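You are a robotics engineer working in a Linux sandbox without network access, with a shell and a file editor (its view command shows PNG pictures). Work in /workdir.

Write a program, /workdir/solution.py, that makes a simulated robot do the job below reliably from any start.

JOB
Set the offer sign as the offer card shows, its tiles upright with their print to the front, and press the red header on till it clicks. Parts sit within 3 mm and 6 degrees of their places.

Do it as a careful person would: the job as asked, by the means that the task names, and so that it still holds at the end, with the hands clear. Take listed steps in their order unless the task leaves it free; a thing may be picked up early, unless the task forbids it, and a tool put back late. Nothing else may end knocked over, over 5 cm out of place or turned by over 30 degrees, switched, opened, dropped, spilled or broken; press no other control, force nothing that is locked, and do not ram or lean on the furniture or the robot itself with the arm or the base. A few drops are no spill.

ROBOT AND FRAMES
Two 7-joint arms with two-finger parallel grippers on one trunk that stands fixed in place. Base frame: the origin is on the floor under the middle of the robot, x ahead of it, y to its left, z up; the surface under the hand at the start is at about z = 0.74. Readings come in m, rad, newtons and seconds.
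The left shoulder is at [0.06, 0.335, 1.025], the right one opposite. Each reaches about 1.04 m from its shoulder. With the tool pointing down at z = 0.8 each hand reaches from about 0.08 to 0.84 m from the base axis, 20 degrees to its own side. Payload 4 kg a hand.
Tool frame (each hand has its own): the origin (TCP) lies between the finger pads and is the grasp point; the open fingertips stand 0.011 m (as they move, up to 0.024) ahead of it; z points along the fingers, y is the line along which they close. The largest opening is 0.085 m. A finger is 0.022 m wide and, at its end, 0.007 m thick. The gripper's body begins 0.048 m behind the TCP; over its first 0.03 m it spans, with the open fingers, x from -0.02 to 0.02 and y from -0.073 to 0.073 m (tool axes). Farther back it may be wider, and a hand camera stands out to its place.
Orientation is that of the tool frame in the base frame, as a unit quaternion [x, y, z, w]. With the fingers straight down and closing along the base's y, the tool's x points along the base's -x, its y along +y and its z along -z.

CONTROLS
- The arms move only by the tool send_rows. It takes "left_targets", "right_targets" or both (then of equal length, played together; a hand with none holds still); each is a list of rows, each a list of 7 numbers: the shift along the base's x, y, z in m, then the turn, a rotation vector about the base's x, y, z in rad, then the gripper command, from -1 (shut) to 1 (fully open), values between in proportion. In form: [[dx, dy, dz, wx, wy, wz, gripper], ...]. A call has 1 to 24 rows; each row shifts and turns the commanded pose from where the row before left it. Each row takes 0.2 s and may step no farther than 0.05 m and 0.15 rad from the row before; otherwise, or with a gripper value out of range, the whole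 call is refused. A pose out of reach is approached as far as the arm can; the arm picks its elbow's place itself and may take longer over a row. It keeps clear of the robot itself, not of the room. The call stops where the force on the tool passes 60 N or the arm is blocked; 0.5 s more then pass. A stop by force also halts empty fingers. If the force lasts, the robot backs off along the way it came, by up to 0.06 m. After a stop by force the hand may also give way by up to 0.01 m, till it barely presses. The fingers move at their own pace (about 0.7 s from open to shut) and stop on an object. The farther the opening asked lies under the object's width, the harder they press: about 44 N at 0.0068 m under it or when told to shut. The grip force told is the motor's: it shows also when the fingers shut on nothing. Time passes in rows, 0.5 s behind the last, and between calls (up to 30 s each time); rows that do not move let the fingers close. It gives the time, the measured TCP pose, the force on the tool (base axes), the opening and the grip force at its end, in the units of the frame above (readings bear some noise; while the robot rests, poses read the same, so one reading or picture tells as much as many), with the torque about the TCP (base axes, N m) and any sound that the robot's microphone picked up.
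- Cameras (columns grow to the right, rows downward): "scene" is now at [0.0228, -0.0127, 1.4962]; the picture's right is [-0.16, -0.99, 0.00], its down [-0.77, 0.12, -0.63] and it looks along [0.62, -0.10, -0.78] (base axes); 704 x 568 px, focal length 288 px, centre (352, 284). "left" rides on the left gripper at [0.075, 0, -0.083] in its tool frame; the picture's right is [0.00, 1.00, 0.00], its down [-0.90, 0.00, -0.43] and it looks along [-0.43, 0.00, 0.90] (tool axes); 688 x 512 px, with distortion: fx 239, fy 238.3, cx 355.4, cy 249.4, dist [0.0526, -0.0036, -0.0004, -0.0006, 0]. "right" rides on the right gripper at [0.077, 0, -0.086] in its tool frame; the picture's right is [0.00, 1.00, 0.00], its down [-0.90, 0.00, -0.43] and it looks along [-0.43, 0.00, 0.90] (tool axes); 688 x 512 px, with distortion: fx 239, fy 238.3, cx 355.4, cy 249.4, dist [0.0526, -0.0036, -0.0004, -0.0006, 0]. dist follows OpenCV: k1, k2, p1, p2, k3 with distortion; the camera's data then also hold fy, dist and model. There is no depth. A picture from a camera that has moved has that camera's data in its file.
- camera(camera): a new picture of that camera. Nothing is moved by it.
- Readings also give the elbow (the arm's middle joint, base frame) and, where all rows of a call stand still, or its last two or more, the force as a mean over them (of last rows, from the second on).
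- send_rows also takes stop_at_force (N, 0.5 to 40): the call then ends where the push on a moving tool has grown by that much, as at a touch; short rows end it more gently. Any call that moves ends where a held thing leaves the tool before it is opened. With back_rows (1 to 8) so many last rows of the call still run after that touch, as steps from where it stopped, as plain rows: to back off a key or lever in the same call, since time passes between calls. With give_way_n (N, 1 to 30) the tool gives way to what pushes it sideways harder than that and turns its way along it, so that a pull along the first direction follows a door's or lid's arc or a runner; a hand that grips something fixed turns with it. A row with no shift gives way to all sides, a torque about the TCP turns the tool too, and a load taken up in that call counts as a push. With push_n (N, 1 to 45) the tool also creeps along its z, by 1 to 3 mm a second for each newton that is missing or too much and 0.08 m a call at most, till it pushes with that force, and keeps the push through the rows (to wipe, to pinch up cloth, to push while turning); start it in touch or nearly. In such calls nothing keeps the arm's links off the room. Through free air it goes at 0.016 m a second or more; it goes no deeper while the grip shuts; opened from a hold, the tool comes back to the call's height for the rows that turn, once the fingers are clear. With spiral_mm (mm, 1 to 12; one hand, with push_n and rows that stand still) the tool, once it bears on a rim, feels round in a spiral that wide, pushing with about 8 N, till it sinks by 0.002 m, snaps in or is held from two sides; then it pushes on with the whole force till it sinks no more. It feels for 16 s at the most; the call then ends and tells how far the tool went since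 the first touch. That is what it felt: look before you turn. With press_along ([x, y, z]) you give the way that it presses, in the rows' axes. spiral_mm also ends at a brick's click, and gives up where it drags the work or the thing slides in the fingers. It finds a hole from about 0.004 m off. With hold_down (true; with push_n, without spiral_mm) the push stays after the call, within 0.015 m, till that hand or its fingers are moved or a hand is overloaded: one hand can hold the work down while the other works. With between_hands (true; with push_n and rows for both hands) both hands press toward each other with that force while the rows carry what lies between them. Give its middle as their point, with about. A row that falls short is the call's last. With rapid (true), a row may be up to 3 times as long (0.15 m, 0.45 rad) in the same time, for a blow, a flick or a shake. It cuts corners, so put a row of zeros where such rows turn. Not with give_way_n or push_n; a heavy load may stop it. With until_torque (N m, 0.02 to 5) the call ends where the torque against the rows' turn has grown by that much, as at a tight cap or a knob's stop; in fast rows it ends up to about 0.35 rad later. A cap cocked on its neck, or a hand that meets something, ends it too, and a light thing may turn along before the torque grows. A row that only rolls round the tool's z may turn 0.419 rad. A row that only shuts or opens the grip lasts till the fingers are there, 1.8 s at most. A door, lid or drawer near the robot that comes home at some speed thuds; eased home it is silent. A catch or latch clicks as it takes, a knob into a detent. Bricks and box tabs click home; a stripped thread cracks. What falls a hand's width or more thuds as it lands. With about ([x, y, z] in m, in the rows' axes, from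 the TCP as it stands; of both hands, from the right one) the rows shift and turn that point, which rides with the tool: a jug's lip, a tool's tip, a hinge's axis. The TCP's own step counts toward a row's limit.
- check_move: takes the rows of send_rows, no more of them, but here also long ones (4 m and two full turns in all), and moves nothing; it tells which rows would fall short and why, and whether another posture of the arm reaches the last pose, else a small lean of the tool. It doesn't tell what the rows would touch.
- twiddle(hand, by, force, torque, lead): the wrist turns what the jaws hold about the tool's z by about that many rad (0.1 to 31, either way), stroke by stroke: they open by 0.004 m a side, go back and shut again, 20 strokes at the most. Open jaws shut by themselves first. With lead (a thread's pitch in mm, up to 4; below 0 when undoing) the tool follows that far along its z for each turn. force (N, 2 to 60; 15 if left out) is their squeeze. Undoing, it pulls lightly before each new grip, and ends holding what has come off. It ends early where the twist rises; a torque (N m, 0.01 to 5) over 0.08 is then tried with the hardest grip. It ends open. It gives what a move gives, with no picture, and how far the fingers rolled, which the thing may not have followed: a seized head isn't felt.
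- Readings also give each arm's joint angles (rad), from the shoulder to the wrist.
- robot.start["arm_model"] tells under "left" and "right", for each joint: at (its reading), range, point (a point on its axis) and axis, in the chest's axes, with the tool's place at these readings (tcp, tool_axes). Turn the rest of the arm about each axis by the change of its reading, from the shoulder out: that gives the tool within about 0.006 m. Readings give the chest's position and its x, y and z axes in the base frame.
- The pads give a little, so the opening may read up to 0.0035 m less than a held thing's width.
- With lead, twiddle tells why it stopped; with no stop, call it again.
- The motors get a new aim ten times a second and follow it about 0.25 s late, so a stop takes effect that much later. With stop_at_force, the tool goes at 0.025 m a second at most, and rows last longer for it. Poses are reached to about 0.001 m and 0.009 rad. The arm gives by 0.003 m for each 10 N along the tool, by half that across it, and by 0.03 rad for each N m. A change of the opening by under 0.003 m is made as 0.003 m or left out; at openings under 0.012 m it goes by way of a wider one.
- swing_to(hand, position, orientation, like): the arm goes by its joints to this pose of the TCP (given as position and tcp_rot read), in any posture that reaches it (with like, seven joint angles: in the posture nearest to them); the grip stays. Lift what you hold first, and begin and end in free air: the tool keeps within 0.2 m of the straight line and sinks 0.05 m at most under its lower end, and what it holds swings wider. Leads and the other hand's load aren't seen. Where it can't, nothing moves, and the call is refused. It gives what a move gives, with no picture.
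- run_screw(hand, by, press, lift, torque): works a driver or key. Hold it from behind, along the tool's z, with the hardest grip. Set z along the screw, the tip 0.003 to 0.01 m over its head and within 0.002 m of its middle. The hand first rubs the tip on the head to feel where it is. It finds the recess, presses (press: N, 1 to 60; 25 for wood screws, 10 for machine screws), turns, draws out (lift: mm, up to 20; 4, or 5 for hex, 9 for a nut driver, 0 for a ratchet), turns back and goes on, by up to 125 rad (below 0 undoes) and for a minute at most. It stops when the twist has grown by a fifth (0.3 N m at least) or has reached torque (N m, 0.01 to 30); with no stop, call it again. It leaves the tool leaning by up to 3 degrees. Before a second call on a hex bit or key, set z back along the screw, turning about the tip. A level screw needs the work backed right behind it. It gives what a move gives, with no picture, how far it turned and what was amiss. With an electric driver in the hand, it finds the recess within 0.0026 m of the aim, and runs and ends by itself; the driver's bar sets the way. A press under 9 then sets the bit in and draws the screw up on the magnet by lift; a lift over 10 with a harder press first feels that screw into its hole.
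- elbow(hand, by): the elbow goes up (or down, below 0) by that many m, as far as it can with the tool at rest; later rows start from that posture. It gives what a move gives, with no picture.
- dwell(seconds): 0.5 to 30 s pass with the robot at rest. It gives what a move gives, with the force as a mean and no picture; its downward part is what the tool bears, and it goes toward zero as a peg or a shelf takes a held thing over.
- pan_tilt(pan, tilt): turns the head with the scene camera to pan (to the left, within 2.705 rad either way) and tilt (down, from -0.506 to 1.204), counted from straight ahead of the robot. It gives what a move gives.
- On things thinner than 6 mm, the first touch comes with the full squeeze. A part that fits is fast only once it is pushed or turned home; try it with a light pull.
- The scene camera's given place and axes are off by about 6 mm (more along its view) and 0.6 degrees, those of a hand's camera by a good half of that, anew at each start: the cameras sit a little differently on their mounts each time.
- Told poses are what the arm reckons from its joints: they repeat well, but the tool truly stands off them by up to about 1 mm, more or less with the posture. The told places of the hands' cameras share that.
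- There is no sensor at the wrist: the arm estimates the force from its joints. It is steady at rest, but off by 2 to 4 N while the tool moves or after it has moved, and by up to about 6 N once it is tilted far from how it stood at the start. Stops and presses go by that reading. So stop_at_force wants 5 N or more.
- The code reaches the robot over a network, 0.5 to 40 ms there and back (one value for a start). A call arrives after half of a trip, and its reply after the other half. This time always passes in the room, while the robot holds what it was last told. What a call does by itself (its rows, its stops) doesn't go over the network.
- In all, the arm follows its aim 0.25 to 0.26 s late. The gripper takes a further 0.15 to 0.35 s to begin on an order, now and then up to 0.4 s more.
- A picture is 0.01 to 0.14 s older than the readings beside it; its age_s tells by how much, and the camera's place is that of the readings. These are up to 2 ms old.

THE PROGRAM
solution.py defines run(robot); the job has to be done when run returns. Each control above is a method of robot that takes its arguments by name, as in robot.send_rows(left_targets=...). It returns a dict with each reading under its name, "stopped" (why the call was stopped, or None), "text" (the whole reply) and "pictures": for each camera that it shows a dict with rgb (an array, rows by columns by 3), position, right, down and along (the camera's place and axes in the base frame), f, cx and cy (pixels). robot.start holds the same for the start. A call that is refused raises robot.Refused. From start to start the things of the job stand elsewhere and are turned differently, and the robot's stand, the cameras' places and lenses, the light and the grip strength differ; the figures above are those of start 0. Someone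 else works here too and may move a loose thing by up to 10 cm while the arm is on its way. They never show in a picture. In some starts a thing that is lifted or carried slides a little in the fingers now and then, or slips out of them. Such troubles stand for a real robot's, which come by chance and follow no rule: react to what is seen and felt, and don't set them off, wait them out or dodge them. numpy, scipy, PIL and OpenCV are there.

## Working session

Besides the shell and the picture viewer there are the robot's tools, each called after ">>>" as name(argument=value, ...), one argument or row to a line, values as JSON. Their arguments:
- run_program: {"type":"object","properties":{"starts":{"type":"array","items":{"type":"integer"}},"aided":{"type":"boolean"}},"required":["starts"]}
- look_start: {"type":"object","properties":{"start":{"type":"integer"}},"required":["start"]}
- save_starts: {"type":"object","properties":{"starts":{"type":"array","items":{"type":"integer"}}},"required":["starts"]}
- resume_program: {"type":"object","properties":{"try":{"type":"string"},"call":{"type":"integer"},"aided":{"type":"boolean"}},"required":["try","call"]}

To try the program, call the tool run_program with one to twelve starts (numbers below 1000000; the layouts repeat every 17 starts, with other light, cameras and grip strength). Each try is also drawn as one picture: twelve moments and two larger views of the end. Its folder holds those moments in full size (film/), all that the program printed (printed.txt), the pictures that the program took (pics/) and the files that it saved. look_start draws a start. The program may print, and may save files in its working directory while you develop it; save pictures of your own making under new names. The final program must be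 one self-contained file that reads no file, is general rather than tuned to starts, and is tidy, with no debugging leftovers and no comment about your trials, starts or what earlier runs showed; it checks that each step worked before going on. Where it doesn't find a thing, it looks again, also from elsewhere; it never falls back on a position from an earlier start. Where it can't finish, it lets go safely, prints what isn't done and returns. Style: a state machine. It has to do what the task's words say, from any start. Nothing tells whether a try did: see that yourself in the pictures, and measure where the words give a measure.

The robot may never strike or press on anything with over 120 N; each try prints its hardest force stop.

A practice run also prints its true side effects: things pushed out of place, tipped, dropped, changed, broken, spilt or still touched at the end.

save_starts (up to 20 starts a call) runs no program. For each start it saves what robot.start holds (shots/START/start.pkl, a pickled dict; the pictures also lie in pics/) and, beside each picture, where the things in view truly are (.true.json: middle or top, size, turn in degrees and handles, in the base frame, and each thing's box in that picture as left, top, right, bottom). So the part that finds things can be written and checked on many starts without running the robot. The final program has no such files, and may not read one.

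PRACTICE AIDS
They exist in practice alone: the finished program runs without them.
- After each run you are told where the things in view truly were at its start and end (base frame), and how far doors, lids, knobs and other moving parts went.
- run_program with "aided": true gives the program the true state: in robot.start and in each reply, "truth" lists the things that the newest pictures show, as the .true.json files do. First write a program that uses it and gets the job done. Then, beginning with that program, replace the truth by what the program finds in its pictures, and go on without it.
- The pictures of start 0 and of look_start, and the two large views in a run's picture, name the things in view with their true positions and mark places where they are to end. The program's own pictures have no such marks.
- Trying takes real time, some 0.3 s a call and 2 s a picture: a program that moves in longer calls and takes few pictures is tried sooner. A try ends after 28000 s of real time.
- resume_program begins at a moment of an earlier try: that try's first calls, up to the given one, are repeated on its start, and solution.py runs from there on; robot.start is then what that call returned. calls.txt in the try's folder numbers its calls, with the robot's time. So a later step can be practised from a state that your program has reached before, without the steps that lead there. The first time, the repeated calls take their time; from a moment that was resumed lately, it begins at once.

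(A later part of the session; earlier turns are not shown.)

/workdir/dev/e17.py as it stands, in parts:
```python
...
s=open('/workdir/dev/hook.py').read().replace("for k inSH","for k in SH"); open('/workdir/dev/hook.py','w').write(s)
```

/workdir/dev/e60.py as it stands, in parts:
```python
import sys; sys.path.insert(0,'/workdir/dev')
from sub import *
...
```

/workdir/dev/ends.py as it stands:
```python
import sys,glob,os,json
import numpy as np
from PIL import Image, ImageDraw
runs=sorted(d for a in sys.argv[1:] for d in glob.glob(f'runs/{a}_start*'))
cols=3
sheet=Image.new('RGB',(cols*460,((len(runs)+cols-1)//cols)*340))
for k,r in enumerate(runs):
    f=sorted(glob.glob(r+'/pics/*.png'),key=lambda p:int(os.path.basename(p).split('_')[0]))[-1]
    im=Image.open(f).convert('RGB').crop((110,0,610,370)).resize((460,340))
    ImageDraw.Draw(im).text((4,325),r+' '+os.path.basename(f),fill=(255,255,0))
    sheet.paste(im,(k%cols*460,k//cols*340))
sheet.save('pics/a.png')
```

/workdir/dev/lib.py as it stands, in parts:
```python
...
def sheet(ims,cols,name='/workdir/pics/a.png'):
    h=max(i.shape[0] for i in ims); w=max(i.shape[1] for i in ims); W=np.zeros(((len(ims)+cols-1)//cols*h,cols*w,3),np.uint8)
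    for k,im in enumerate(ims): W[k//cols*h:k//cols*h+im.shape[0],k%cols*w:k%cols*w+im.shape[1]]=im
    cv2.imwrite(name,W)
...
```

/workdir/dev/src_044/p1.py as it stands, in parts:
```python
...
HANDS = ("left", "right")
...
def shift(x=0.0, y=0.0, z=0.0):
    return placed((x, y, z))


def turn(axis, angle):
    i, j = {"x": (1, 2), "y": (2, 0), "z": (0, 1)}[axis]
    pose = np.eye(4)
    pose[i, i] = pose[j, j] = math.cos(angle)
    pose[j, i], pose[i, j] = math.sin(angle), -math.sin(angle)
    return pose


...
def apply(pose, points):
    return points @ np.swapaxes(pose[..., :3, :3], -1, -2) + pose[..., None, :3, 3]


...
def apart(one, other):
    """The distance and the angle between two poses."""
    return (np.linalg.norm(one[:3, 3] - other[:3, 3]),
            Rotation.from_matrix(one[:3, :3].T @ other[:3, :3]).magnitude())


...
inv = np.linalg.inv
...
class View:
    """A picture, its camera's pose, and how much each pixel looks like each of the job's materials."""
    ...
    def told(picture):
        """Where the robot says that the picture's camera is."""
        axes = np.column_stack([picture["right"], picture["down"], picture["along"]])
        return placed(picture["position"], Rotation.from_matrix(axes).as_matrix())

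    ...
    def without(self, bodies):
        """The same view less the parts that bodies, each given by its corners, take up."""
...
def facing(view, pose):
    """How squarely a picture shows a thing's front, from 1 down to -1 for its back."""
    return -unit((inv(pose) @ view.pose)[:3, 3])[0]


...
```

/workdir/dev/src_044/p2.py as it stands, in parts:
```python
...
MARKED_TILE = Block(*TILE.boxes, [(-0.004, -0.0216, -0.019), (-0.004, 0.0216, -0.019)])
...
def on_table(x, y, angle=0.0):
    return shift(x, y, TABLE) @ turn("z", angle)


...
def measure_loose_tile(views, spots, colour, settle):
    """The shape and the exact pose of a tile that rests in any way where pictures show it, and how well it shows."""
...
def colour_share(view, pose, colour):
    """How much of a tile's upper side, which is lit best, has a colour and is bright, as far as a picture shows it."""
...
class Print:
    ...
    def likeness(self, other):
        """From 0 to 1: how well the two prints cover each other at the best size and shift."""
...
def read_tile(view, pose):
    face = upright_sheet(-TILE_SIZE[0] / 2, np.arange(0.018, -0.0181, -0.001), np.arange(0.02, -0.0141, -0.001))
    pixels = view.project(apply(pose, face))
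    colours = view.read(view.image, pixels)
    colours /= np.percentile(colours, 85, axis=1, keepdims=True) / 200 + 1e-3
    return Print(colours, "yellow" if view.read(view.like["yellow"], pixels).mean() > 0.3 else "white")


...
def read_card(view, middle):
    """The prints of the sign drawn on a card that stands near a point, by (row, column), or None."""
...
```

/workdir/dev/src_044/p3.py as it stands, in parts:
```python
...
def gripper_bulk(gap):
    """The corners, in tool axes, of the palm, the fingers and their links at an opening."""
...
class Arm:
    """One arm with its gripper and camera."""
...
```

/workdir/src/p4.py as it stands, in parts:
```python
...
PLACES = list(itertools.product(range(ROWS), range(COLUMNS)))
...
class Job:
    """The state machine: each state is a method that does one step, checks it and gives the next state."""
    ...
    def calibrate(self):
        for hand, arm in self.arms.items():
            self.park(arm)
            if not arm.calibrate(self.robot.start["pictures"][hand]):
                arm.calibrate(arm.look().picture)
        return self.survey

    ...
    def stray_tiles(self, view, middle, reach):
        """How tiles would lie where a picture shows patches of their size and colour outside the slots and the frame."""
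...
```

>>> run_program(
  starts=[207,208,209,210,211,212,213,214,215,216,217],
)

```text
start 207: the program ran to its end; ended at 567 s after 317 calls; force stops 0; side effects: none; picture: runs/048_start207/film.png
truly, at the start (base frame, m): letter n tile middle [0.449, 0.27, 0.769], turned -77.0 degrees; figure seven tile middle [0.465, 0.201, 0.769], turned -77.0 degrees; letter s tile middle [0.481, 0.133, 0.769], turned -77.0 degrees; stroke tile middle [0.532, 0.289, 0.769], turned -77.0 degrees; letter d tile middle [0.563, 0.153, 0.769], turned -77.0 degrees; letter l tile middle [0.614, 0.308, 0.769], turned -77.0 degrees; letter p tile middle [0.536, -0.26, 0.769], turned -106.0 degrees; letter y tile middle [0.517, -0.327, 0.769], turned -106.0 degrees; rupee tile middle [0.498, -0.394, 0.769], turned -106.0 degrees; letter i tile middle [0.617, -0.283, 0.769], turned -106.0 degrees; figure nine tile middle [0.598, -0.35, 0.769], turned -106.0 degrees; letter o tile middle [0.579, -0.418, 0.769], turned -106.0 degrees; red sign header middle [0.557, -0.093, 0.759], turned -78.0 degrees; tile stand middle [0.598, -0.35, 0.748], turned -106.0 degrees
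truly, at the end (base frame, m): letter n tile middle [0.67, -0.035, 0.831], turned -90.0 degrees; figure seven tile middle [0.669, -0.034, 0.785], turned -90.0 degrees; letter s tile middle [0.67, -0.136, 0.877], turned -90.0 degrees; stroke tile middle [0.67, -0.137, 0.785], turned -90.0 degrees; letter d tile middle [0.67, 0.017, 0.877], turned -90.0 degrees; letter l tile middle [0.669, -0.086, 0.831], turned -90.0 degrees; letter p tile middle [0.67, -0.085, 0.877], turned -90.0 degrees; letter y tile middle [0.67, -0.137, 0.831], turned -90.0 degrees; rupee tile middle [0.671, 0.017, 0.785], turned -90.0 degrees; letter i tile middle [0.67, -0.034, 0.877], turned -89.0 degrees; figure nine tile middle [0.67, -0.086, 0.785], turned -90.0 degrees; letter o tile middle [0.67, 0.017, 0.831], turned -90.0 degrees; red sign header middle [0.67, -0.06, 0.925], turned 90.0 degrees; figure six tile middle [0.547, 0.221, 0.769], turned -77.0 degrees; tile stand middle [0.547, 0.221, 0.748], turned -77.0 degrees; tile stand middle [0.599, -0.35, 0.748], turned -106.0 degrees
The sign is set and the header is on.

start 208: the program ran to its end; ended at 544 s after 313 calls; force stops 0; side effects: none; picture: runs/048_start208/film.png
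truly, at the start (base frame, m): letter n tile middle [0.581, 0.329, 0.769], turned -98.0 degrees; figure seven tile middle [0.571, 0.26, 0.769], turned -98.0 degrees; letter s tile middle [0.562, 0.19, 0.769], turned -98.0 degrees; stroke tile middle [0.665, 0.317, 0.769], turned -98.0 degrees; letter d tile middle [0.646, 0.178, 0.769], turned -98.0 degrees; letter l tile middle [0.749, 0.305, 0.769], turned -98.0 degrees; letter p tile middle [0.593, -0.232, 0.769], turned -81.0 degrees; letter y tile middle [0.604, -0.301, 0.769], turned -81.0 degrees; rupee tile middle [0.614, -0.37, 0.769], turned -81.0 degrees; letter i tile middle [0.677, -0.219, 0.769], turned -81.0 degrees; figure nine tile middle [0.688, -0.288, 0.769], turned -81.0 degrees; letter o tile middle [0.698, -0.357, 0.769], turned -81.0 degrees; red sign header middle [0.493, -0.023, 0.759], turned -125.0 degrees; tile stand middle [0.688, -0.288, 0.748], turned -81.0 degrees
truly, at the end (base frame, m): letter n tile middle [0.67, 0.016, 0.831], turned -90.0 degrees; figure seven tile middle [0.67, 0.016, 0.785], turned -90.0 degrees; letter s tile middle [0.67, -0.087, 0.877], turned -90.0 degrees; stroke tile middle [0.67, -0.087, 0.785], turned -90.0 degrees; letter d tile middle [0.67, 0.067, 0.877], turned -90.0 degrees; letter l tile middle [0.67, -0.036, 0.831], turned -90.0 degrees; letter p tile middle [0.67, -0.036, 0.877], turned -89.0 degrees; letter y tile middle [0.67, -0.087, 0.831], turned -90.0 degrees; rupee tile middle [0.67, 0.067, 0.785], turned -90.0 degrees; letter i tile middle [0.67, 0.015, 0.877], turned -90.0 degrees; figure nine tile middle [0.67, -0.035, 0.785], turned -90.0 degrees; letter o tile middle [0.67, 0.066, 0.831], turned -90.0 degrees; red sign header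 middle [0.67, -0.01, 0.925], turned -90.0 degrees; figure six tile middle [0.656, 0.248, 0.769], turned -98.0 degrees; red bumper middle [0.57, -0.54, 0.751], turned -90.0 degrees; tile stand middle [0.656, 0.248, 0.748], turned -98.0 degrees
The sign is set and the header is on.

start 209: the program ran to its end; ended at 647 s after 355 calls; force stops 0; side effects: none; picture: runs/048_start209/film.png
truly, at the start (base frame, m): letter n tile middle [0.535, 0.272, 0.769], turned -97.0 degrees; figure seven tile middle [0.526, 0.203, 0.769], turned -97.0 degrees; letter s tile middle [0.518, 0.133, 0.769], turned -97.0 degrees; stroke tile middle [0.619, 0.262, 0.769], turned -97.0 degrees; letter d tile middle [0.602, 0.123, 0.769], turned -97.0 degrees; letter l tile middle [0.704, 0.251, 0.769], turned -97.0 degrees; letter p tile middle [0.678, -0.287, 0.769], turned -90.0 degrees; letter y tile middle [0.678, -0.357, 0.769], turned -90.0 degrees; rupee tile middle [0.678, -0.427, 0.769], turned -90.0 degrees; letter i tile middle [0.763, -0.288, 0.769], turned -90.0 degrees; figure nine tile middle [0.763, -0.358, 0.769], turned -90.0 degrees; letter o tile middle [0.763, -0.428, 0.769], turned -90.0 degrees; red sign header middle [0.606, -0.108, 0.753], turned -134.0 degrees; figure six tile middle [0.611, 0.192, 0.769], turned -97.0 degrees; tile stand middle [0.611, 0.192, 0.748], turned -97.0 degrees
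truly, at the end (base frame, m): letter n tile middle [0.77, -0.035, 0.831], turned -90.0 degrees; figure seven tile middle [0.77, -0.035, 0.785], turned -90.0 degrees; letter s tile middle [0.77, -0.137, 0.877], turned -90.0 degrees; stroke tile middle [0.77, -0.137, 0.785], turned -90.0 degrees; letter d tile middle [0.77, 0.017, 0.877], turned -90.0 degrees; letter l tile middle [0.77, -0.086, 0.831], turned -90.0 degrees; letter p tile middle [0.77, -0.085, 0.877], turned -90.0 degrees; letter y tile middle [0.77, -0.136, 0.831], turned -90.0 degrees; rupee tile middle [0.77, 0.016, 0.785], turned -90.0 degrees; letter i tile middle [0.77, -0.035, 0.877], turned -90.0 degrees; figure nine tile middle [0.77, -0.085, 0.785], turned -90.0 degrees; letter o tile middle [0.77, 0.017, 0.831], turned -89.0 degrees; red sign header middle [0.77, -0.06, 0.925], turned 90.0 degrees; figure six tile middle [0.611, 0.192, 0.769], turned -97.0 degrees; tile stand middle [0.611, 0.192, 0.748], turned -97.0 degrees; red bumper middle [0.67, -0.59, 0.751], turned -90.0 degrees
The sign is set and the header is on.

start 210: the program ran to its end; ended at 536 s after 317 calls; force stops 0; side effects: none; picture: runs/048_start210/film.png
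truly, at the start (base frame, m): letter n tile middle [0.578, 0.383, 0.769], turned -99.0 degrees; figure seven tile middle [0.567, 0.314, 0.769], turned -99.0 degrees; letter s tile middle [0.556, 0.245, 0.769], turned -99.0 degrees; stroke tile middle [0.662, 0.37, 0.769], turned -99.0 degrees; letter d tile middle [0.64, 0.232, 0.769], turned -99.0 degrees; letter l tile middle [0.746, 0.357, 0.769], turned -99.0 degrees; letter p tile middle [0.638, -0.17, 0.769], turned -88.0 degrees; letter y tile middle [0.641, -0.239, 0.769], turned -88.0 degrees; rupee tile middle [0.644, -0.309, 0.769], turned -88.0 degrees; letter i tile middle [0.723, -0.166, 0.769], turned -88.0 degrees; figure nine tile middle [0.726, -0.236, 0.769], turned -88.0 degrees; letter o tile middle [0.729, -0.306, 0.769], turned -88.0 degrees; red sign header middle [0.538, 0.025, 0.759], turned -68.0 degrees; figure six tile middle [0.651, 0.301, 0.769], turned -99.0 degrees
truly, at the end (base frame, m): letter n tile middle [0.67, 0.065, 0.831], turned -90.0 degrees; figure seven tile middle [0.67, 0.066, 0.785], turned -90.0 degrees; letter s tile middle [0.67, -0.037, 0.877], turned -89.0 degrees; stroke tile middle [0.67, -0.036, 0.785], turned -90.0 degrees; letter d tile middle [0.669, 0.117, 0.877], turned -90.0 degrees; letter l tile middle [0.671, 0.015, 0.831], turned -90.0 degrees; letter p tile middle [0.67, 0.015, 0.877], turned -90.0 degrees; letter y tile middle [0.67, -0.037, 0.831], turned -90.0 degrees; rupee tile middle [0.671, 0.117, 0.785], turned -90.0 degrees; letter i tile middle [0.67, 0.066, 0.877], turned -90.0 degrees; figure nine tile middle [0.671, 0.014, 0.785], turned -90.0 degrees; letter o tile middle [0.67, 0.117, 0.831], turned -90.0 degrees; red sign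 header middle [0.67, 0.04, 0.925], turned -90.0 degrees; figure six tile middle [0.651, 0.301, 0.769], turned -99.0 degrees; tile stand middle [0.651, 0.301, 0.748], turned -99.0 degrees; red bumper middle [0.57, -0.49, 0.751], turned -90.0 degrees
The sign is set and the header is on.

start 211: the program ran to its end; ended at 534 s after 309 calls; force stops 0; side effects: none; picture: runs/048_start211/film.png
truly, at the start (base frame, m): letter n tile middle [0.529, 0.329, 0.769], turned -100.0 degrees; figure seven tile middle [0.517, 0.26, 0.769], turned -100.0 degrees; letter s tile middle [0.505, 0.191, 0.769], turned -100.0 degrees; stroke tile middle [0.613, 0.314, 0.769], turned -100.0 degrees; letter d tile middle [0.588, 0.176, 0.769], turned -100.0 degrees; letter l tile middle [0.697, 0.299, 0.769], turned -100.0 degrees; letter p tile middle [0.539, -0.294, 0.769], turned -56.0 degrees; letter y tile middle [0.578, -0.352, 0.769], turned -56.0 degrees; rupee tile middle [0.617, -0.41, 0.769], turned -56.0 degrees; letter i tile middle [0.61, -0.247, 0.769], turned -56.0 degrees; figure nine tile middle [0.649, -0.305, 0.769], turned -56.0 degrees; letter o tile middle [0.688, -0.363, 0.769], turned -56.0 degrees; red sign header middle [0.563, -0.013, 0.759], turned -97.0 degrees
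truly, at the end (base frame, m): letter n tile middle [0.72, 0.015, 0.831], turned -90.0 degrees; figure seven tile middle [0.72, 0.016, 0.785], turned -90.0 degrees; letter s tile middle [0.719, -0.087, 0.877], turned -90.0 degrees; stroke tile middle [0.72, -0.087, 0.785], turned -90.0 degrees; letter d tile middle [0.72, 0.068, 0.877], turned -90.0 degrees; letter l tile middle [0.72, -0.035, 0.831], turned -90.0 degrees; letter p tile middle [0.72, -0.036, 0.877], turned -90.0 degrees; letter y tile middle [0.72, -0.087, 0.831], turned -90.0 degrees; rupee tile middle [0.72, 0.067, 0.785], turned -90.0 degrees; letter i tile middle [0.72, 0.016, 0.877], turned -90.0 degrees; figure nine tile middle [0.72, -0.036, 0.785], turned -90.0 degrees; letter o tile middle [0.719, 0.067, 0.831], turned -90.0 degrees; red sign header middle [0.72, -0.01, 0.925], turned -90.0 degrees; figure six tile middle [0.601, 0.245, 0.769], turned -100.0 degrees; tile stand middle [0.601, 0.245, 0.748], turned -100.0 degrees; tile stand middle [0.649, -0.305, 0.748], turned -56.0 degrees
The sign is set and the header is on.

start 212: the program ran to its end; ended at 569 s after 314 calls; force stops 0; side effects: none; picture: runs/048_start212/film.png
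truly, at the start (base frame, m): letter n tile middle [0.572, 0.277, 0.769], turned -89.0 degrees; figure seven tile middle [0.573, 0.207, 0.769], turned -89.0 degrees; letter s tile middle [0.574, 0.137, 0.769], turned -89.0 degrees; stroke tile middle [0.657, 0.278, 0.769], turned -89.0 degrees; letter d tile middle [0.659, 0.138, 0.769], turned -89.0 degrees; letter l tile middle [0.742, 0.279, 0.769], turned -89.0 degrees; letter p tile middle [0.479, -0.229, 0.769], turned -109.0 degrees; letter y tile middle [0.457, -0.295, 0.769], turned -109.0 degrees; rupee tile middle [0.434, -0.361, 0.769], turned -109.0 degrees; letter i tile middle [0.56, -0.257, 0.769], turned -109.0 degrees; figure nine tile middle [0.537, -0.323, 0.769], turned -109.0 degrees; letter o tile middle [0.514, -0.389, 0.769], turned -109.0 degrees; red sign header middle [0.541, -0.057, 0.759], turned -87.0 degrees; tile stand middle [0.537, -0.323, 0.748], turned -109.0 degrees; figure six tile middle [0.658, 0.208, 0.769], turned -89.0 degrees; figure one tile middle [0.617, -0.351, 0.769], turned -109.0 degrees
truly, at the end (base frame, m): letter n tile middle [0.67, -0.034, 0.831], turned -90.0 degrees; figure seven tile middle [0.67, -0.035, 0.785], turned -90.0 degrees; letter s tile middle [0.67, -0.136, 0.877], turned -90.0 degrees; stroke tile middle [0.67, -0.137, 0.785], turned -90.0 degrees; letter d tile middle [0.67, 0.017, 0.877], turned -90.0 degrees; letter l tile middle [0.67, -0.085, 0.831], turned -90.0 degrees; letter p tile middle [0.67, -0.086, 0.877], turned -91.0 degrees; letter y tile middle [0.67, -0.136, 0.831], turned -90.0 degrees; rupee tile middle [0.67, 0.017, 0.785], turned -90.0 degrees; letter i tile middle [0.67, -0.034, 0.877], turned -89.0 degrees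; figure nine tile middle [0.67, -0.085, 0.785], turned -90.0 degrees; letter o tile middle [0.67, 0.017, 0.831], turned -90.0 degrees; red sign header middle [0.67, -0.06, 0.925], turned 90.0 degrees; tile stand middle [0.537, -0.323, 0.748], turned -109.0 degrees; figure one tile middle [0.617, -0.351, 0.769], turned -109.0 degrees; figure six tile middle [0.658, 0.208, 0.769], turned -89.0 degrees
The sign is set and the header is on.

start 213: the program ran to its end; ended at 2944 s after 1780 calls; force stops 0; side effects: none; picture: runs/048_start213/film.png
truly, at the start (base frame, m): letter n tile middle [0.599, 0.282, 0.769], turned -113.0 degrees; figure seven tile middle [0.571, 0.218, 0.769], turned -113.0 degrees; letter s tile middle [0.544, 0.154, 0.769], turned -113.0 degrees; stroke tile middle [0.677, 0.249, 0.769], turned -113.0 degrees; letter d tile middle [0.622, 0.12, 0.769], turned -113.0 degrees; letter l tile middle [0.755, 0.215, 0.769], turned -113.0 degrees; letter p tile middle [0.58, -0.28, 0.769], turned -107.0 degrees; letter y tile middle [0.561, -0.347, 0.769], turned -107.0 degrees; rupee tile middle [0.541, -0.414, 0.769], turned -107.0 degrees; letter i tile middle [0.662, -0.304, 0.769], turned -107.0 degrees; figure nine tile middle [0.642, -0.371, 0.769], turned -107.0 degrees; letter o tile middle [0.622, -0.438, 0.769], turned -107.0 degrees; red sign header middle [0.557, -0.078, 0.759], turned -72.0 degrees; figure six tile middle [0.649, 0.185, 0.769], turned -113.0 degrees; tile stand middle [0.649, 0.185, 0.748], turned -113.0 degrees
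truly, at the end (base frame, m): letter n tile middle [0.599, 0.282, 0.769], turned -113.0 degrees; figure seven tile middle [0.72, -0.084, 0.785], turned -90.0 degrees; letter s tile middle [0.544, 0.154, 0.769], turned -113.0 degrees; stroke tile middle [0.677, 0.249, 0.769], turned -113.0 degrees; letter d tile middle [0.622, 0.12, 0.769], turned -113.0 degrees; letter l tile middle [0.755, 0.215, 0.769], turned -113.0 degrees; letter p tile middle [0.58, -0.28, 0.769], turned -107.0 degrees; letter y tile middle [0.56, -0.347, 0.769], turned -107.0 degrees; rupee tile middle [0.72, -0.032, 0.785], turned -90.0 degrees; letter i tile middle [0.662, -0.304, 0.769], turned -107.0 degrees; figure nine tile middle [0.41, -0.215, 0.744], turned -179.0 degrees; letter o tile middle [0.622, -0.438, 0.769], turned -107.0 degrees; red sign header middle [0.557, -0.078, 0.759], turned -72.0 degrees; figure six tile middle [0.649, 0.185, 0.769], turned -113.0 degrees; tile stand middle [0.649, 0.185, 0.748], turned -113.0 degrees; tile stand middle [0.642, -0.371, 0.748], turned -107.0 degrees
Not done: 10 of the tiles and the header couldn't be set (the step 'find_dropped_tile' keeps failing).

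start 214: the program ran to its end; ended at 599 s after 328 calls; force stops 0; side effects: none; picture: runs/048_start214/film.png
truly, at the start (base frame, m): letter n tile middle [0.45, 0.223, 0.769], turned -59.0 degrees; figure seven tile middle [0.486, 0.163, 0.769], turned -59.0 degrees; letter s tile middle [0.523, 0.103, 0.769], turned -59.0 degrees; stroke tile middle [0.522, 0.267, 0.769], turned -59.0 degrees; letter d tile middle [0.595, 0.148, 0.769], turned -59.0 degrees; letter l tile middle [0.595, 0.311, 0.769], turned -59.0 degrees; letter p tile middle [0.499, -0.22, 0.769], turned -108.0 degrees; letter y tile middle [0.476, -0.286, 0.769], turned -108.0 degrees; rupee tile middle [0.454, -0.353, 0.769], turned -108.0 degrees; letter i tile middle [0.579, -0.247, 0.769], turned -108.0 degrees; figure nine tile middle [0.557, -0.313, 0.769], turned -108.0 degrees; letter o tile middle [0.535, -0.38, 0.769], turned -108.0 degrees; red sign header middle [0.496, -0.067, 0.753], turned -51.0 degrees; figure six tile middle [0.559, 0.207, 0.769], turned -59.0 degrees; tile stand middle [0.559, 0.207, 0.748], turned -59.0 degrees
truly, at the end (base frame, m): letter n tile middle [0.67, -0.034, 0.831], turned -90.0 degrees; figure seven tile middle [0.671, -0.034, 0.785], turned -90.0 degrees; letter s tile middle [0.669, -0.137, 0.877], turned -90.0 degrees; stroke tile middle [0.67, -0.137, 0.785], turned -90.0 degrees; letter d tile middle [0.67, 0.017, 0.877], turned -90.0 degrees; letter l tile middle [0.67, -0.086, 0.831], turned -90.0 degrees; letter p tile middle [0.67, -0.085, 0.877], turned -90.0 degrees; letter y tile middle [0.67, -0.137, 0.831], turned -90.0 degrees; rupee tile middle [0.67, 0.017, 0.785], turned -90.0 degrees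; letter i tile middle [0.67, -0.034, 0.877], turned -89.0 degrees; figure nine tile middle [0.67, -0.086, 0.785], turned -90.0 degrees; letter o tile middle [0.67, 0.017, 0.831], turned -90.0 degrees; red sign header middle [0.67, -0.06, 0.925], turned -90.0 degrees; figure six tile middle [0.559, 0.207, 0.769], turned -59.0 degrees; tile stand middle [0.559, 0.207, 0.748], turned -59.0 degrees; tile stand middle [0.557, -0.313, 0.748], turned -108.0 degrees
The sign is set and the header is on.

start 215: the program ran to its end; ended at 558 s after 313 calls; force stops 0; side effects: none; picture: runs/048_start215/film.png
truly, at the start (base frame, m): letter n tile middle [0.432, 0.23, 0.769], turned -63.0 degrees; figure seven tile middle [0.463, 0.168, 0.769], turned -63.0 degrees; letter s tile middle [0.495, 0.105, 0.769], turned -63.0 degrees; stroke tile middle [0.508, 0.268, 0.769], turned -63.0 degrees; letter d tile middle [0.571, 0.143, 0.769], turned -63.0 degrees; letter l tile middle [0.584, 0.307, 0.769], turned -63.0 degrees; letter p tile middle [0.561, -0.275, 0.769], turned -96.0 degrees; letter y tile middle [0.554, -0.345, 0.769], turned -96.0 degrees; rupee tile middle [0.547, -0.415, 0.769], turned -96.0 degrees; letter i tile middle [0.645, -0.284, 0.769], turned -96.0 degrees; figure nine tile middle [0.638, -0.353, 0.769], turned -96.0 degrees; letter o tile middle [0.632, -0.423, 0.769], turned -96.0 degrees; red sign header middle [0.555, -0.092, 0.759], turned -78.0 degrees
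truly, at the end (base frame, m): letter n tile middle [0.671, -0.034, 0.831], turned -90.0 degrees; figure seven tile middle [0.67, -0.034, 0.785], turned -90.0 degrees; letter s tile middle [0.671, -0.137, 0.877], turned -90.0 degrees; stroke tile middle [0.67, -0.137, 0.785], turned -90.0 degrees; letter d tile middle [0.67, 0.017, 0.877], turned -90.0 degrees; letter l tile middle [0.67, -0.085, 0.831], turned -90.0 degrees; letter p tile middle [0.67, -0.085, 0.877], turned -90.0 degrees; letter y tile middle [0.67, -0.137, 0.831], turned -90.0 degrees; rupee tile middle [0.67, 0.018, 0.785], turned -90.0 degrees; letter i tile middle [0.67, -0.034, 0.877], turned -90.0 degrees; figure nine tile middle [0.67, -0.086, 0.785], turned -90.0 degrees; letter o tile middle [0.669, 0.018, 0.831], turned -90.0 degrees; red sign header middle [0.67, -0.06, 0.925], turned 90.0 degrees; figure six tile middle [0.539, 0.206, 0.769], turned -63.0 degrees; tile stand middle [0.539, 0.206, 0.748], turned -63.0 degrees; tile stand middle [0.638, -0.353, 0.748], turned -96.0 degrees
The sign is set and the header is on.

start 216: the program ran to its end; ended at 511 s after 306 calls; force stops 0; side effects: none; picture: runs/048_start216/film.png
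truly, at the start (base frame, m): letter n tile middle [0.59, 0.4, 0.769], turned -86.0 degrees; figure seven tile middle [0.596, 0.33, 0.769], turned -86.0 degrees; letter s tile middle [0.601, 0.261, 0.769], turned -86.0 degrees; stroke tile middle [0.675, 0.407, 0.769], turned -86.0 degrees; letter d tile middle [0.686, 0.267, 0.769], turned -86.0 degrees; letter l tile middle [0.76, 0.413, 0.769], turned -86.0 degrees; letter p tile middle [0.574, -0.169, 0.769], turned -85.0 degrees; letter y tile middle [0.58, -0.239, 0.769], turned -85.0 degrees; rupee tile middle [0.586, -0.308, 0.769], turned -85.0 degrees; letter i tile middle [0.658, -0.161, 0.769], turned -85.0 degrees; figure nine tile middle [0.664, -0.231, 0.769], turned -85.0 degrees; letter o tile middle [0.671, -0.301, 0.769], turned -85.0 degrees; red sign header middle [0.595, 0.058, 0.759], turned -94.0 degrees
truly, at the end (base frame, m): letter n tile middle [0.72, 0.065, 0.831], turned -90.0 degrees; figure seven tile middle [0.72, 0.065, 0.785], turned -90.0 degrees; letter s tile middle [0.721, -0.037, 0.877], turned -90.0 degrees; stroke tile middle [0.72, -0.037, 0.785], turned -90.0 degrees; letter d tile middle [0.721, 0.116, 0.877], turned -90.0 degrees; letter l tile middle [0.72, 0.014, 0.831], turned -90.0 degrees; letter p tile middle [0.72, 0.014, 0.877], turned -90.0 degrees; letter y tile middle [0.72, -0.037, 0.831], turned -89.0 degrees; rupee tile middle [0.72, 0.117, 0.785], turned -90.0 degrees; letter i tile middle [0.72, 0.066, 0.877], turned -90.0 degrees; figure nine tile middle [0.719, 0.015, 0.785], turned -90.0 degrees; letter o tile middle [0.721, 0.117, 0.831], turned -90.0 degrees; red sign header middle [0.72, 0.04, 0.925], turned -90.0 degrees; figure six tile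 middle [0.681, 0.337, 0.769], turned -86.0 degrees; tile stand middle [0.665, -0.231, 0.748], turned -85.0 degrees; tile stand middle [0.681, 0.337, 0.748], turned -86.0 degrees
The sign is set and the header is on.

start 217: the program ran to its end; ended at 668 s after 371 calls; force stops 0; side effects: none; picture: runs/048_start217/film.png
truly, at the start (base frame, m): letter n tile middle [0.427, 0.291, 0.769], turned -77.0 degrees; figure seven tile middle [0.443, 0.223, 0.769], turned -77.0 degrees; letter s tile middle [0.459, 0.155, 0.769], turned -77.0 degrees; stroke tile middle [0.51, 0.311, 0.769], turned -77.0 degrees; letter d tile middle [0.542, 0.175, 0.769], turned -77.0 degrees; letter l tile middle [0.592, 0.33, 0.769], turned -77.0 degrees; letter p tile middle [0.548, -0.186, 0.769], turned -107.0 degrees; letter y tile middle [0.528, -0.253, 0.769], turned -107.0 degrees; rupee tile middle [0.508, -0.32, 0.769], turned -107.0 degrees; letter i tile middle [0.629, -0.211, 0.769], turned -107.0 degrees; figure nine tile middle [0.609, -0.278, 0.769], turned -107.0 degrees; letter o tile middle [0.589, -0.345, 0.769], turned -107.0 degrees; red sign header middle [0.508, -0.032, 0.753], turned -136.0 degrees; figure six tile middle [0.526, 0.243, 0.769], turned -77.0 degrees; tile stand middle [0.526, 0.243, 0.748], turned -77.0 degrees; tile stand middle [0.609, -0.278, 0.748], turned -107.0 degrees
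truly, at the end (base frame, m): letter n tile middle [0.67, 0.016, 0.831], turned -90.0 degrees; figure seven tile middle [0.67, 0.015, 0.785], turned -90.0 degrees; letter s tile middle [0.67, -0.086, 0.877], turned -90.0 degrees; stroke tile middle [0.67, -0.086, 0.785], turned -90.0 degrees; letter d tile middle [0.67, 0.067, 0.877], turned -90.0 degrees; letter l tile middle [0.671, -0.036, 0.831], turned -90.0 degrees; letter p tile middle [0.67, -0.036, 0.877], turned -90.0 degrees; letter y tile middle [0.67, -0.086, 0.831], turned -90.0 degrees; rupee tile middle [0.67, 0.067, 0.785], turned -90.0 degrees; letter i tile middle [0.67, 0.016, 0.877], turned -90.0 degrees; figure nine tile middle [0.67, -0.035, 0.785], turned -90.0 degrees; letter o tile middle [0.67, 0.067, 0.831], turned -90.0 degrees; red sign header middle [0.67, -0.01, 0.925], turned 90.0 degrees; figure six tile middle [0.526, 0.243, 0.769], turned -77.0 degrees; tile stand middle [0.526, 0.243, 0.748], turned -77.0 degrees; tile stand middle [0.61, -0.277, 0.748], turned -107.0 degrees
The sign is set and the header is on.
```

```bash
cd /workdir; cp -r src dev/src_047; python3 dev/ends.py 047 048; cp pics/a.png pics/ends_048.png; ls runs/048_start213 runs/048_start213/pics | head -30 | tr '\n' ' '; ls runs/048_start213/pics/*.png | wc -l; sed -n '60,260p' runs/048_start213/calls.txt | awk '{printf "%s:%s:%s ",$1,$2,substr($4,1,4)}' | cut -c1-3500; cat runs/048_start213/pics/$(ls runs/048_start213/pics | grep json | sed -n 20p) | head -c 900
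```

```text
runs/048_start213: calls.txt film film.png pics printed.txt solution.py  runs/048_start213/pics: 000_left.json 000_left.png 000_right.json 000_right.png 000_scene.json 000_scene.png 007_scene.json 007_scene.png 011_right.json 011_right.png 019_left.json 019_left.png 024_left.json 024_left.png 028_left.json 028_left.png 036_right.json 036_right.png 040_right.json 040_right.png 045_right.json 436
60:131.8:send 61:131.8:came 62:132.7:send 63:134.4:send 64:135.6:send 65:137.7:send 66:137.7:came 67:140.8:swin 68:141.8:send 69:146.5:swin 70:148.4:send 71:148.5:came 72:151.1:send 73:151.1:came 74:152.9:send 75:154.2:send 76:156.1:send 77:158.3:send 78:159.6:send 79:165.7:swin 80:166.6:send 81:169.3:send 82:169.3:came 83:170.7:send 84:177.9:swin 85:179.3:send 86:179.4:came 87:180.9:send 88:188.6:swin 89:190.5:send 90:190.5:came 91:192.2:send 92:194.3:swin 93:195.3:send 94:195.3:came 95:197.4:swin 96:198.3:send 97:198.4:came 98:199.3:send 99:201.4:swin 100:202.3:send 101:202.3:came 102:203.3:send 103:205.1:swin 104:206.1:send 105:206.1:came 106:207.1:send 107:209.0:swin 108:209.9:send 109:209.9:came 110:213.5:send 111:222.5:swin 112:224.6:send 113:224.6:came 114:228.1:send 115:228.1:came 116:230.1:send 117:232.2:send 118:232.2:came 119:234.8:send 120:239.9:swin 121:241.8:send 122:245.9:send 123:247.2:send 124:248.3:send 125:249.8:send 126:253.1:swin 127:254.0:send 128:254.1:came 129:255.1:send 130:258.7:swin 131:259.7:send 132:259.7:came 133:260.6:send 134:262.9:swin 135:263.8:send 136:263.8:came 137:265.0:send 138:271.4:swin 139:272.5:send 140:272.5:came 141:275.3:send 142:281.7:swin 143:282.7:send 144:282.7:came 145:287.4:swin 146:288.4:send 147:288.4:came 148:292.5:swin 149:293.4:send 150:293.4:came 151:296.0:swin 152:296.9:send 153:296.9:came 154:298.1:send 155:305.1:swin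 156:306.3:send 157:306.3:came 158:309.3:send 159:318.6:swin 160:320.7:send 161:320.7:came 162:324.0:send 163:324.0:came 164:325.6:send 165:327.1:send 166:329.2:send 167:351.3:send 168:354.2:swin 169:355.8:send 170:358.6:send 171:361.1:send 172:362.2:send 173:364.1:send 174:370.0:swin 175:371.3:send 176:371.3:came 177:372.5:send 178:377.0:swin 179:378.1:send 180:378.2:came 181:379.2:send 182:380.8:swin 183:381.8:send 184:381.8:came 185:382.8:send 186:386.4:swin 187:387.3:send 188:387.3:came 189:388.5:send 190:394.2:swin 191:395.1:send 192:395.1:came 193:400.5:swin 194:401.4:send 195:401.4:came 196:404.8:swin 197:405.7:send 198:405.7:came 199:406.7:send 200:410.4:swin 201:411.3:send 202:411.3:came 203:412.3:send 204:414.4:swin 205:415.4:send 206:415.4:came 207:416.4:send 208:419.9:swin 209:420.9:send 210:420.9:came 211:423.7:send 212:429.3:swin 213:430.2:send 214:430.2:came 215:432.7:swin 216:433.6:send 217:433.6:came 218:434.6:send 219:436.5:swin 220:437.4:send 221:437.4:came 222:438.4:send 223:439.9:swin 224:440.9:send 225:440.9:came 226:441.9:send 227:444.0:swin 228:444.9:send 229:444.9:came 230:446.1:send 231:452.1:swin 232:453.0:send 233:458.7:swin 234:459.6:send 235:459.7:came 236:460.8:send 237:466.6:swin 238:467.5:send 239:471.9:swin 240:473.0:send 241:473.0:came 242:475.9:swin 243:476.8:send 244:476.8:came 245:477.8:send 246:479.9:swin 247:480.9:send 248:480.9:came 249:481.9:send 250:485.3:swin 251:486.2:send 252:486.2:came 253:487.5:send 254:493.7:swin 255:494.6:send 256:500.8:swin 257:501.7:send 258:501.7:came 259:508.1:swin 260:509.0:send 
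{"position": [0.6754, -0.3794, 0.9534], "right": [-0.2857, -0.9584, 0.0019], "down": [-0.9566, 0.2853, 0.0606], "along": [-0.0586, 0.0155, -0.9982], "f": 239.0, "cx": 355.4, "cy": 249.4, "fy": 238.3, "dist": [0.0526, -0.0036, -0.0004, -0.0006, 0], "model": "radial", "age_s": 0.021}
```

View /workdir/runs/048_start213/film.png

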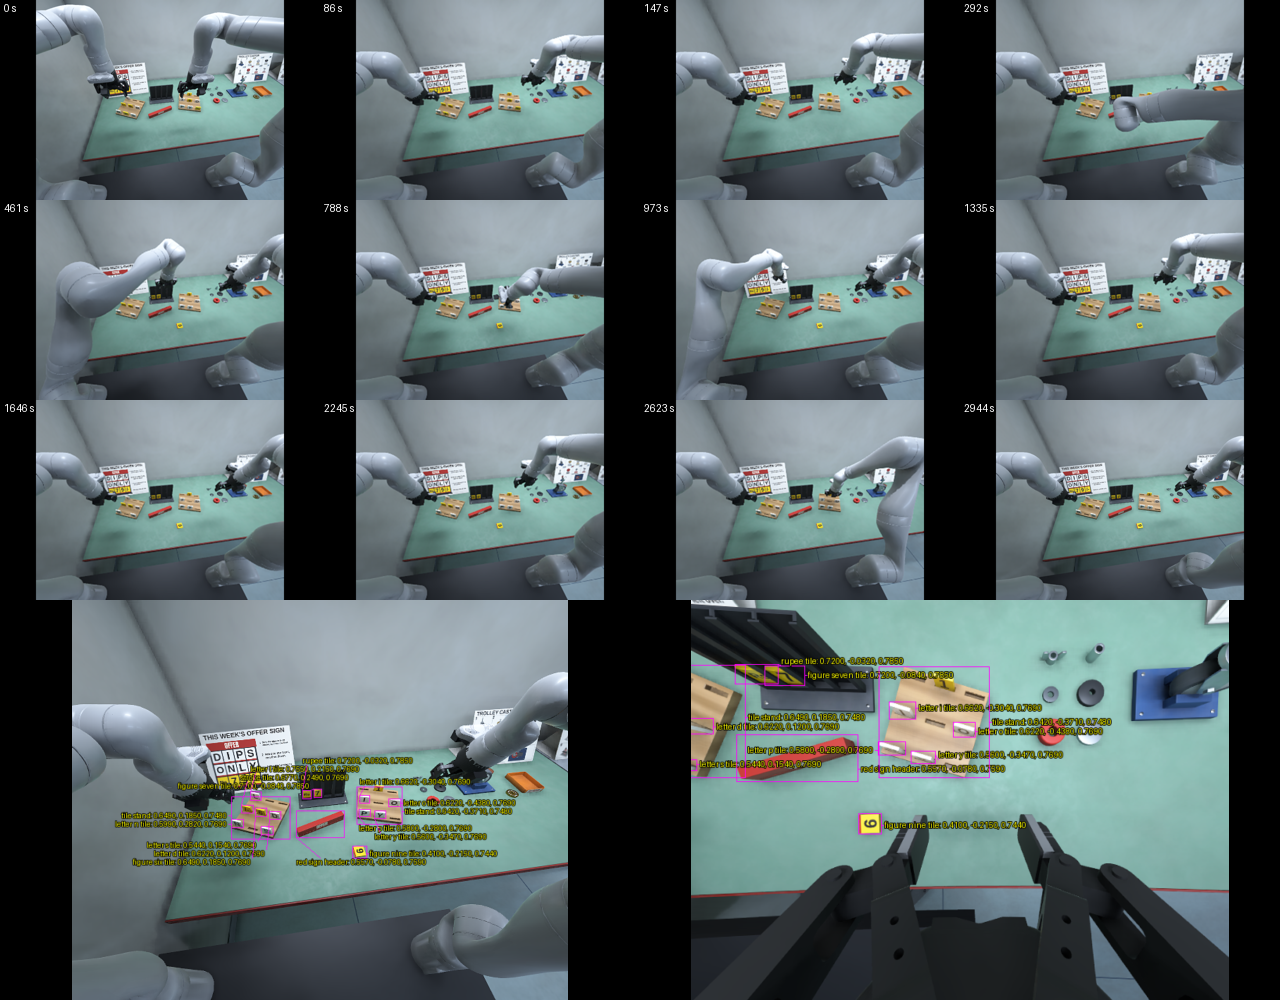

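```bash
cd /workdir && cat > dev/fl.py <<'E'
# views of a final-build run, from its pics folder
import sys; sys.path.insert(0,'/workdir/dev')
from lib import *
import collections
def pic_of(f):
    p=json.load(open(f[:-4]+'.json')); p['rgb']=cv2.imread(f)[:,:,::-1].copy(); return p
class Run:
    def __init__(s,r):
        s.r=r; s.mount={}; s.told={}
        s.files=sorted(glob.glob(r+'/pics/*.png'),key=lambda f:int(os.path.basename(f).split('_')[0]))
        for h in HANDS:
            p=pic_of(f'{r}/pics/000_{h}.png'); a=Arm.__new__(Arm)
            R=np.array([[0,1,0],[-.9,0,-.43],[-.43,0,.9]]).T
            pos={'left':(.075,0,-.083),'right':(.077,0,-.086)}[h]
            m=View.told(p); m0=turn('y',math.pi).T@m; m0[:3,3]=pos
            a.mount=m0.copy(); s.told[h]=m0; ok=a.calibrate(p); s.mount[h]=a.mount
    def view(s,f,gap=.06):
        if isinstance(f,int): f=[g for g in s.files if int(os.path.basename(g).split('_')[0])==f][0]
        h=os.path.basename(f)[:-4].split('_')[1]; p=pic_of(f)
        if h=='scene': return View(p,View.told(p))
        tool=View.told(p)@inv(s.told[h]); v=View(p,tool@s.mount[h]).without([apply(tool,q) for q in gripper_bulk(gap)]); v.tool=tool
        return v
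E
python3 - <<'E'
import sys; sys.path.insert(0,'/workdir/dev')
from fl import *
R=Run('runs/048_start213'); print([os.path.basename(f)[:-4] for f in R.files[:75]])
ims=[]
for f in R.files[18:54]:
    im=cv2.resize(cv2.imread(f),(258,192),interpolation=cv2.INTER_AREA); cv2.putText(im,os.path.basename(f)[:-4],(4,185),0,.5,(0,255,255),1); ims.append(im)
sheet(ims,6)
E
```

```text
['000_scene', '000_left', '000_right', '007_scene', '011_right', '019_left', '024_left', '028_left', '036_right', '040_right', '045_right', '047_right', '054_right', '060_right', '068_left', '070_left', '076_left', '078_left', '084_left', '090_right', '092_right', '103_right', '108_right', '113_right', '117_right', '120_right', '125_right', '129_right', '134_right', '139_right', '141_right', '144_scene', '155_right', '160_right', '164_right', '168_right', '173_right', '176_right', '180_right', '183_right', '187_right', '192_right', '194_right', '210_right', '214_right', '218_right', '222_right', '227_right', '230_right', '233_right', '237_right', '242_right', '246_right', '250_right', '253_right', '258_right', '262_right', '266_right', '272_left', '279_right', '282_right', '286_right', '291_right', '297_left', '303_right', '306_right', '310_right', '314_right', '321_left', '327_right', '331_right', '334_right', '338_right', '343_right', '347_right']
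```

View /workdir/pics/a.png

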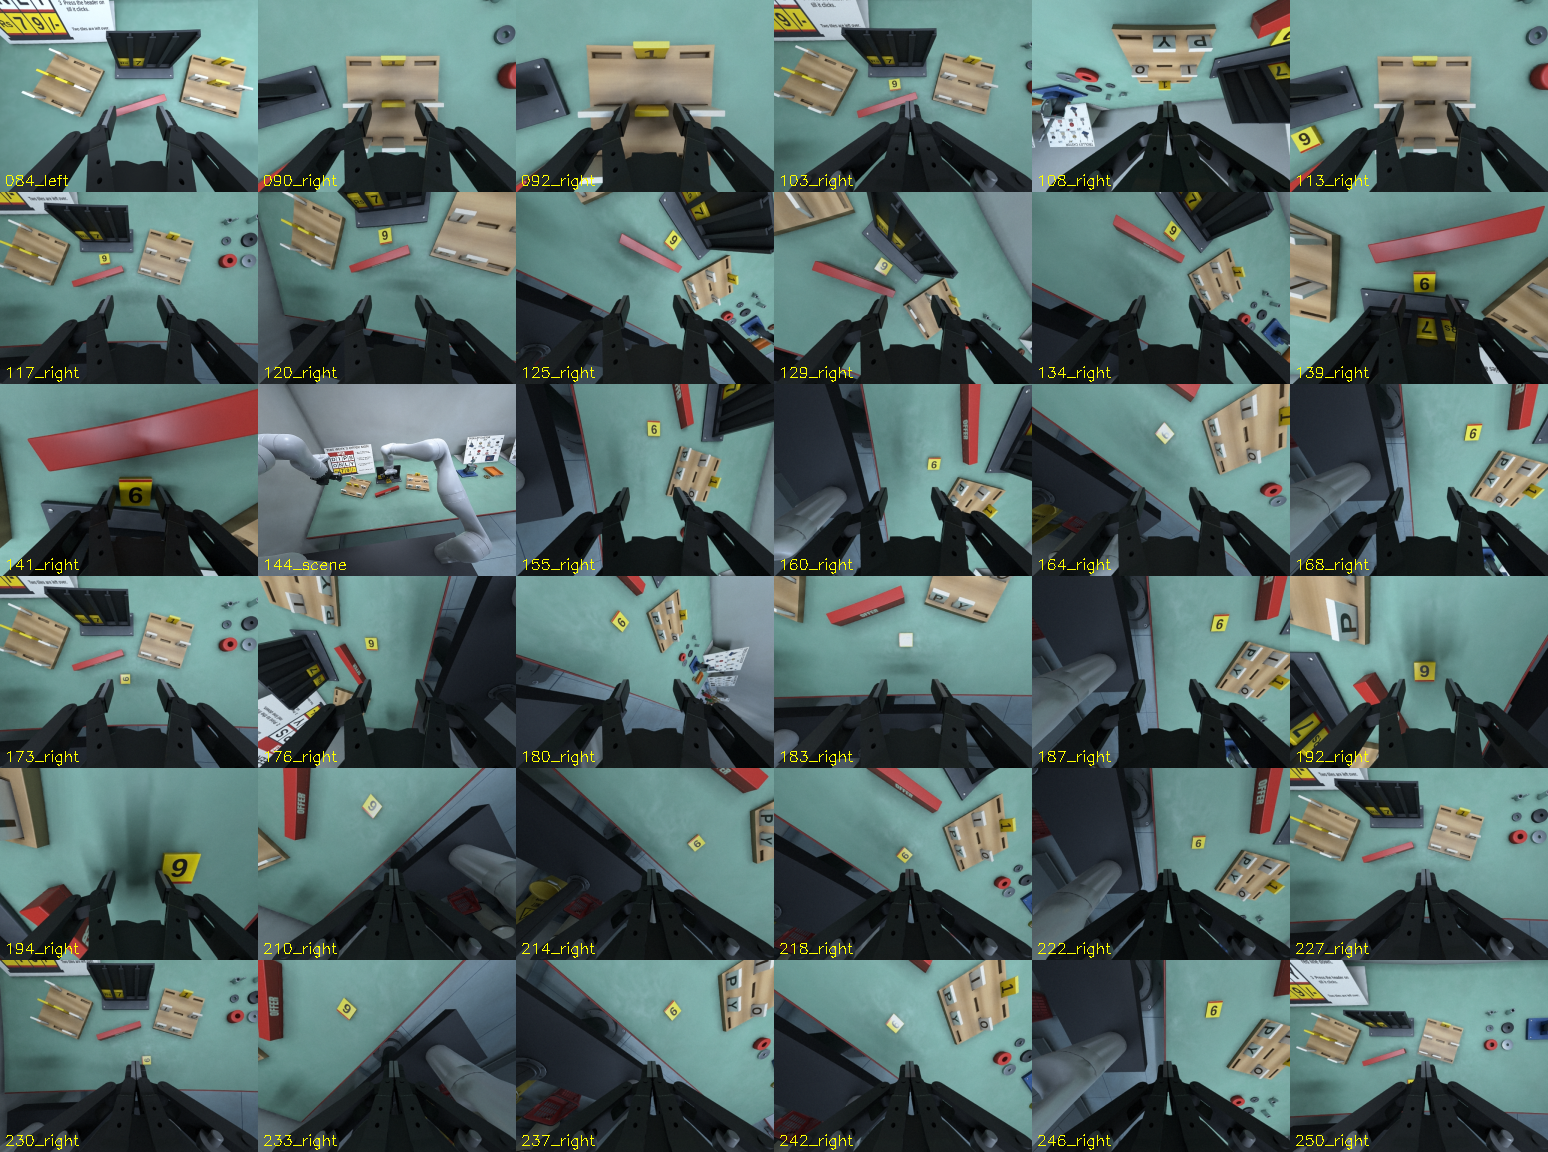

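```bash
cd /workdir && cat > dev/d62.py <<'E'
import sys; sys.path.insert(0,'/workdir/dev')
from fl import *
R=Run('runs/048_start213')
J=Job.__new__(Job); J.frame=on_table(.7203,-.11); J.header=None; J.standing=set(); J.open_places=PLACES[2:]
J.stands={'left':on_table(.649,.185,math.radians(-23)),'right':on_table(.642,-.371,math.radians(-17))}
J.card=read_card(R.view(19),np.array([.94,.19,.87])); wanted=J.card[(0,2)]
def insp(ns,gap,at):
    spot=on_table(*at)@shift(z=.004); views=[];spots=[]
    for n in ns:
        v=R.view(n,gap); near=min(J.stray_tiles(v,spot,(.12,.12)),key=lambda near:apart(near,spot)[0],default=None)
        if near is not None and apart(near,spot)[0]<.04: views.append(v); spots.append(near)
        else: print('  not in',n)
    shape,tile,share=measure_loose_tile(views,spots,wanted.colour,J.settled)
    print(ns,'MARKED' if shape is MARKED_TILE else 'PLAIN',tile[:3,3],-tile[:3,0].round(2),tile[:3,2].round(2),'share',round(share,2),'col',np.round([colour_share(v,tile,wanted.colour) for v in views],2),'facing',np.round([facing(v,tile) for v in views],2),'like',np.round([read_tile(v,tile).likeness(wanted) for v in views],2))
    return views,tile
if __name__=='__main__':
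    insp([155,160,164,168],.06,(.47,-.19)); insp([176,180,183,187],.06,(.47,-.19))
    insp([210,214,218,222],0,(.41,-.215)); insp([233,237,242,246],0,(.41,-.215)); insp([253,258,262,266],0,(.41,-.215))
E
python3 dev/d62.py
```

```text
[155, 160, 164, 168] MARKED [ 0.4701 -0.1887  0.744 ] [ 0. -0.  1.] [ 0. -1. -0.] share 0.91 col [0.7  0.61 0.   0.83] facing [0.92 0.92 1.   0.9 ] like [0.97 0.97 0.   0.96]
[176, 180, 183, 187] MARKED [ 0.4706 -0.1887  0.744 ] [ 0. -0.  1.] [ 0.01 -1.   -0.  ] share 0.95 col [0.82 0.74 0.   0.83] facing [0.9  0.91 1.   0.88] like [0.97 0.96 0.   0.97]
[210, 214, 218, 222] MARKED [ 0.4093 -0.2144  0.744 ] [ 0. -0.  1.] [ 0.03 -1.   -0.  ] share 0.96 col [0.01 0.3  0.34 0.73] facing [0.98 0.86 0.96 0.91] like [0.   0.97 0.96 0.96]
[233, 237, 242, 246] MARKED [ 0.409  -0.2144  0.744 ] [ 0. -0.  1.] [ 0.02 -1.   -0.  ] share 0.91 col [0.55 0.49 0.05 0.83] facing [0.92 0.92 1.   0.9 ] like [0.98 0.96 0.   0.97]
[253, 258, 262, 266] MARKED [ 0.409  -0.2141  0.744 ] [ 0. -0.  1.] [ 0.02 -1.   -0.  ] share 0.97 col [0.81 0.84 0.77 0.24] facing [0.97 0.88 0.87 0.98] like [0.96 0.98 0.96 0.  ]
```

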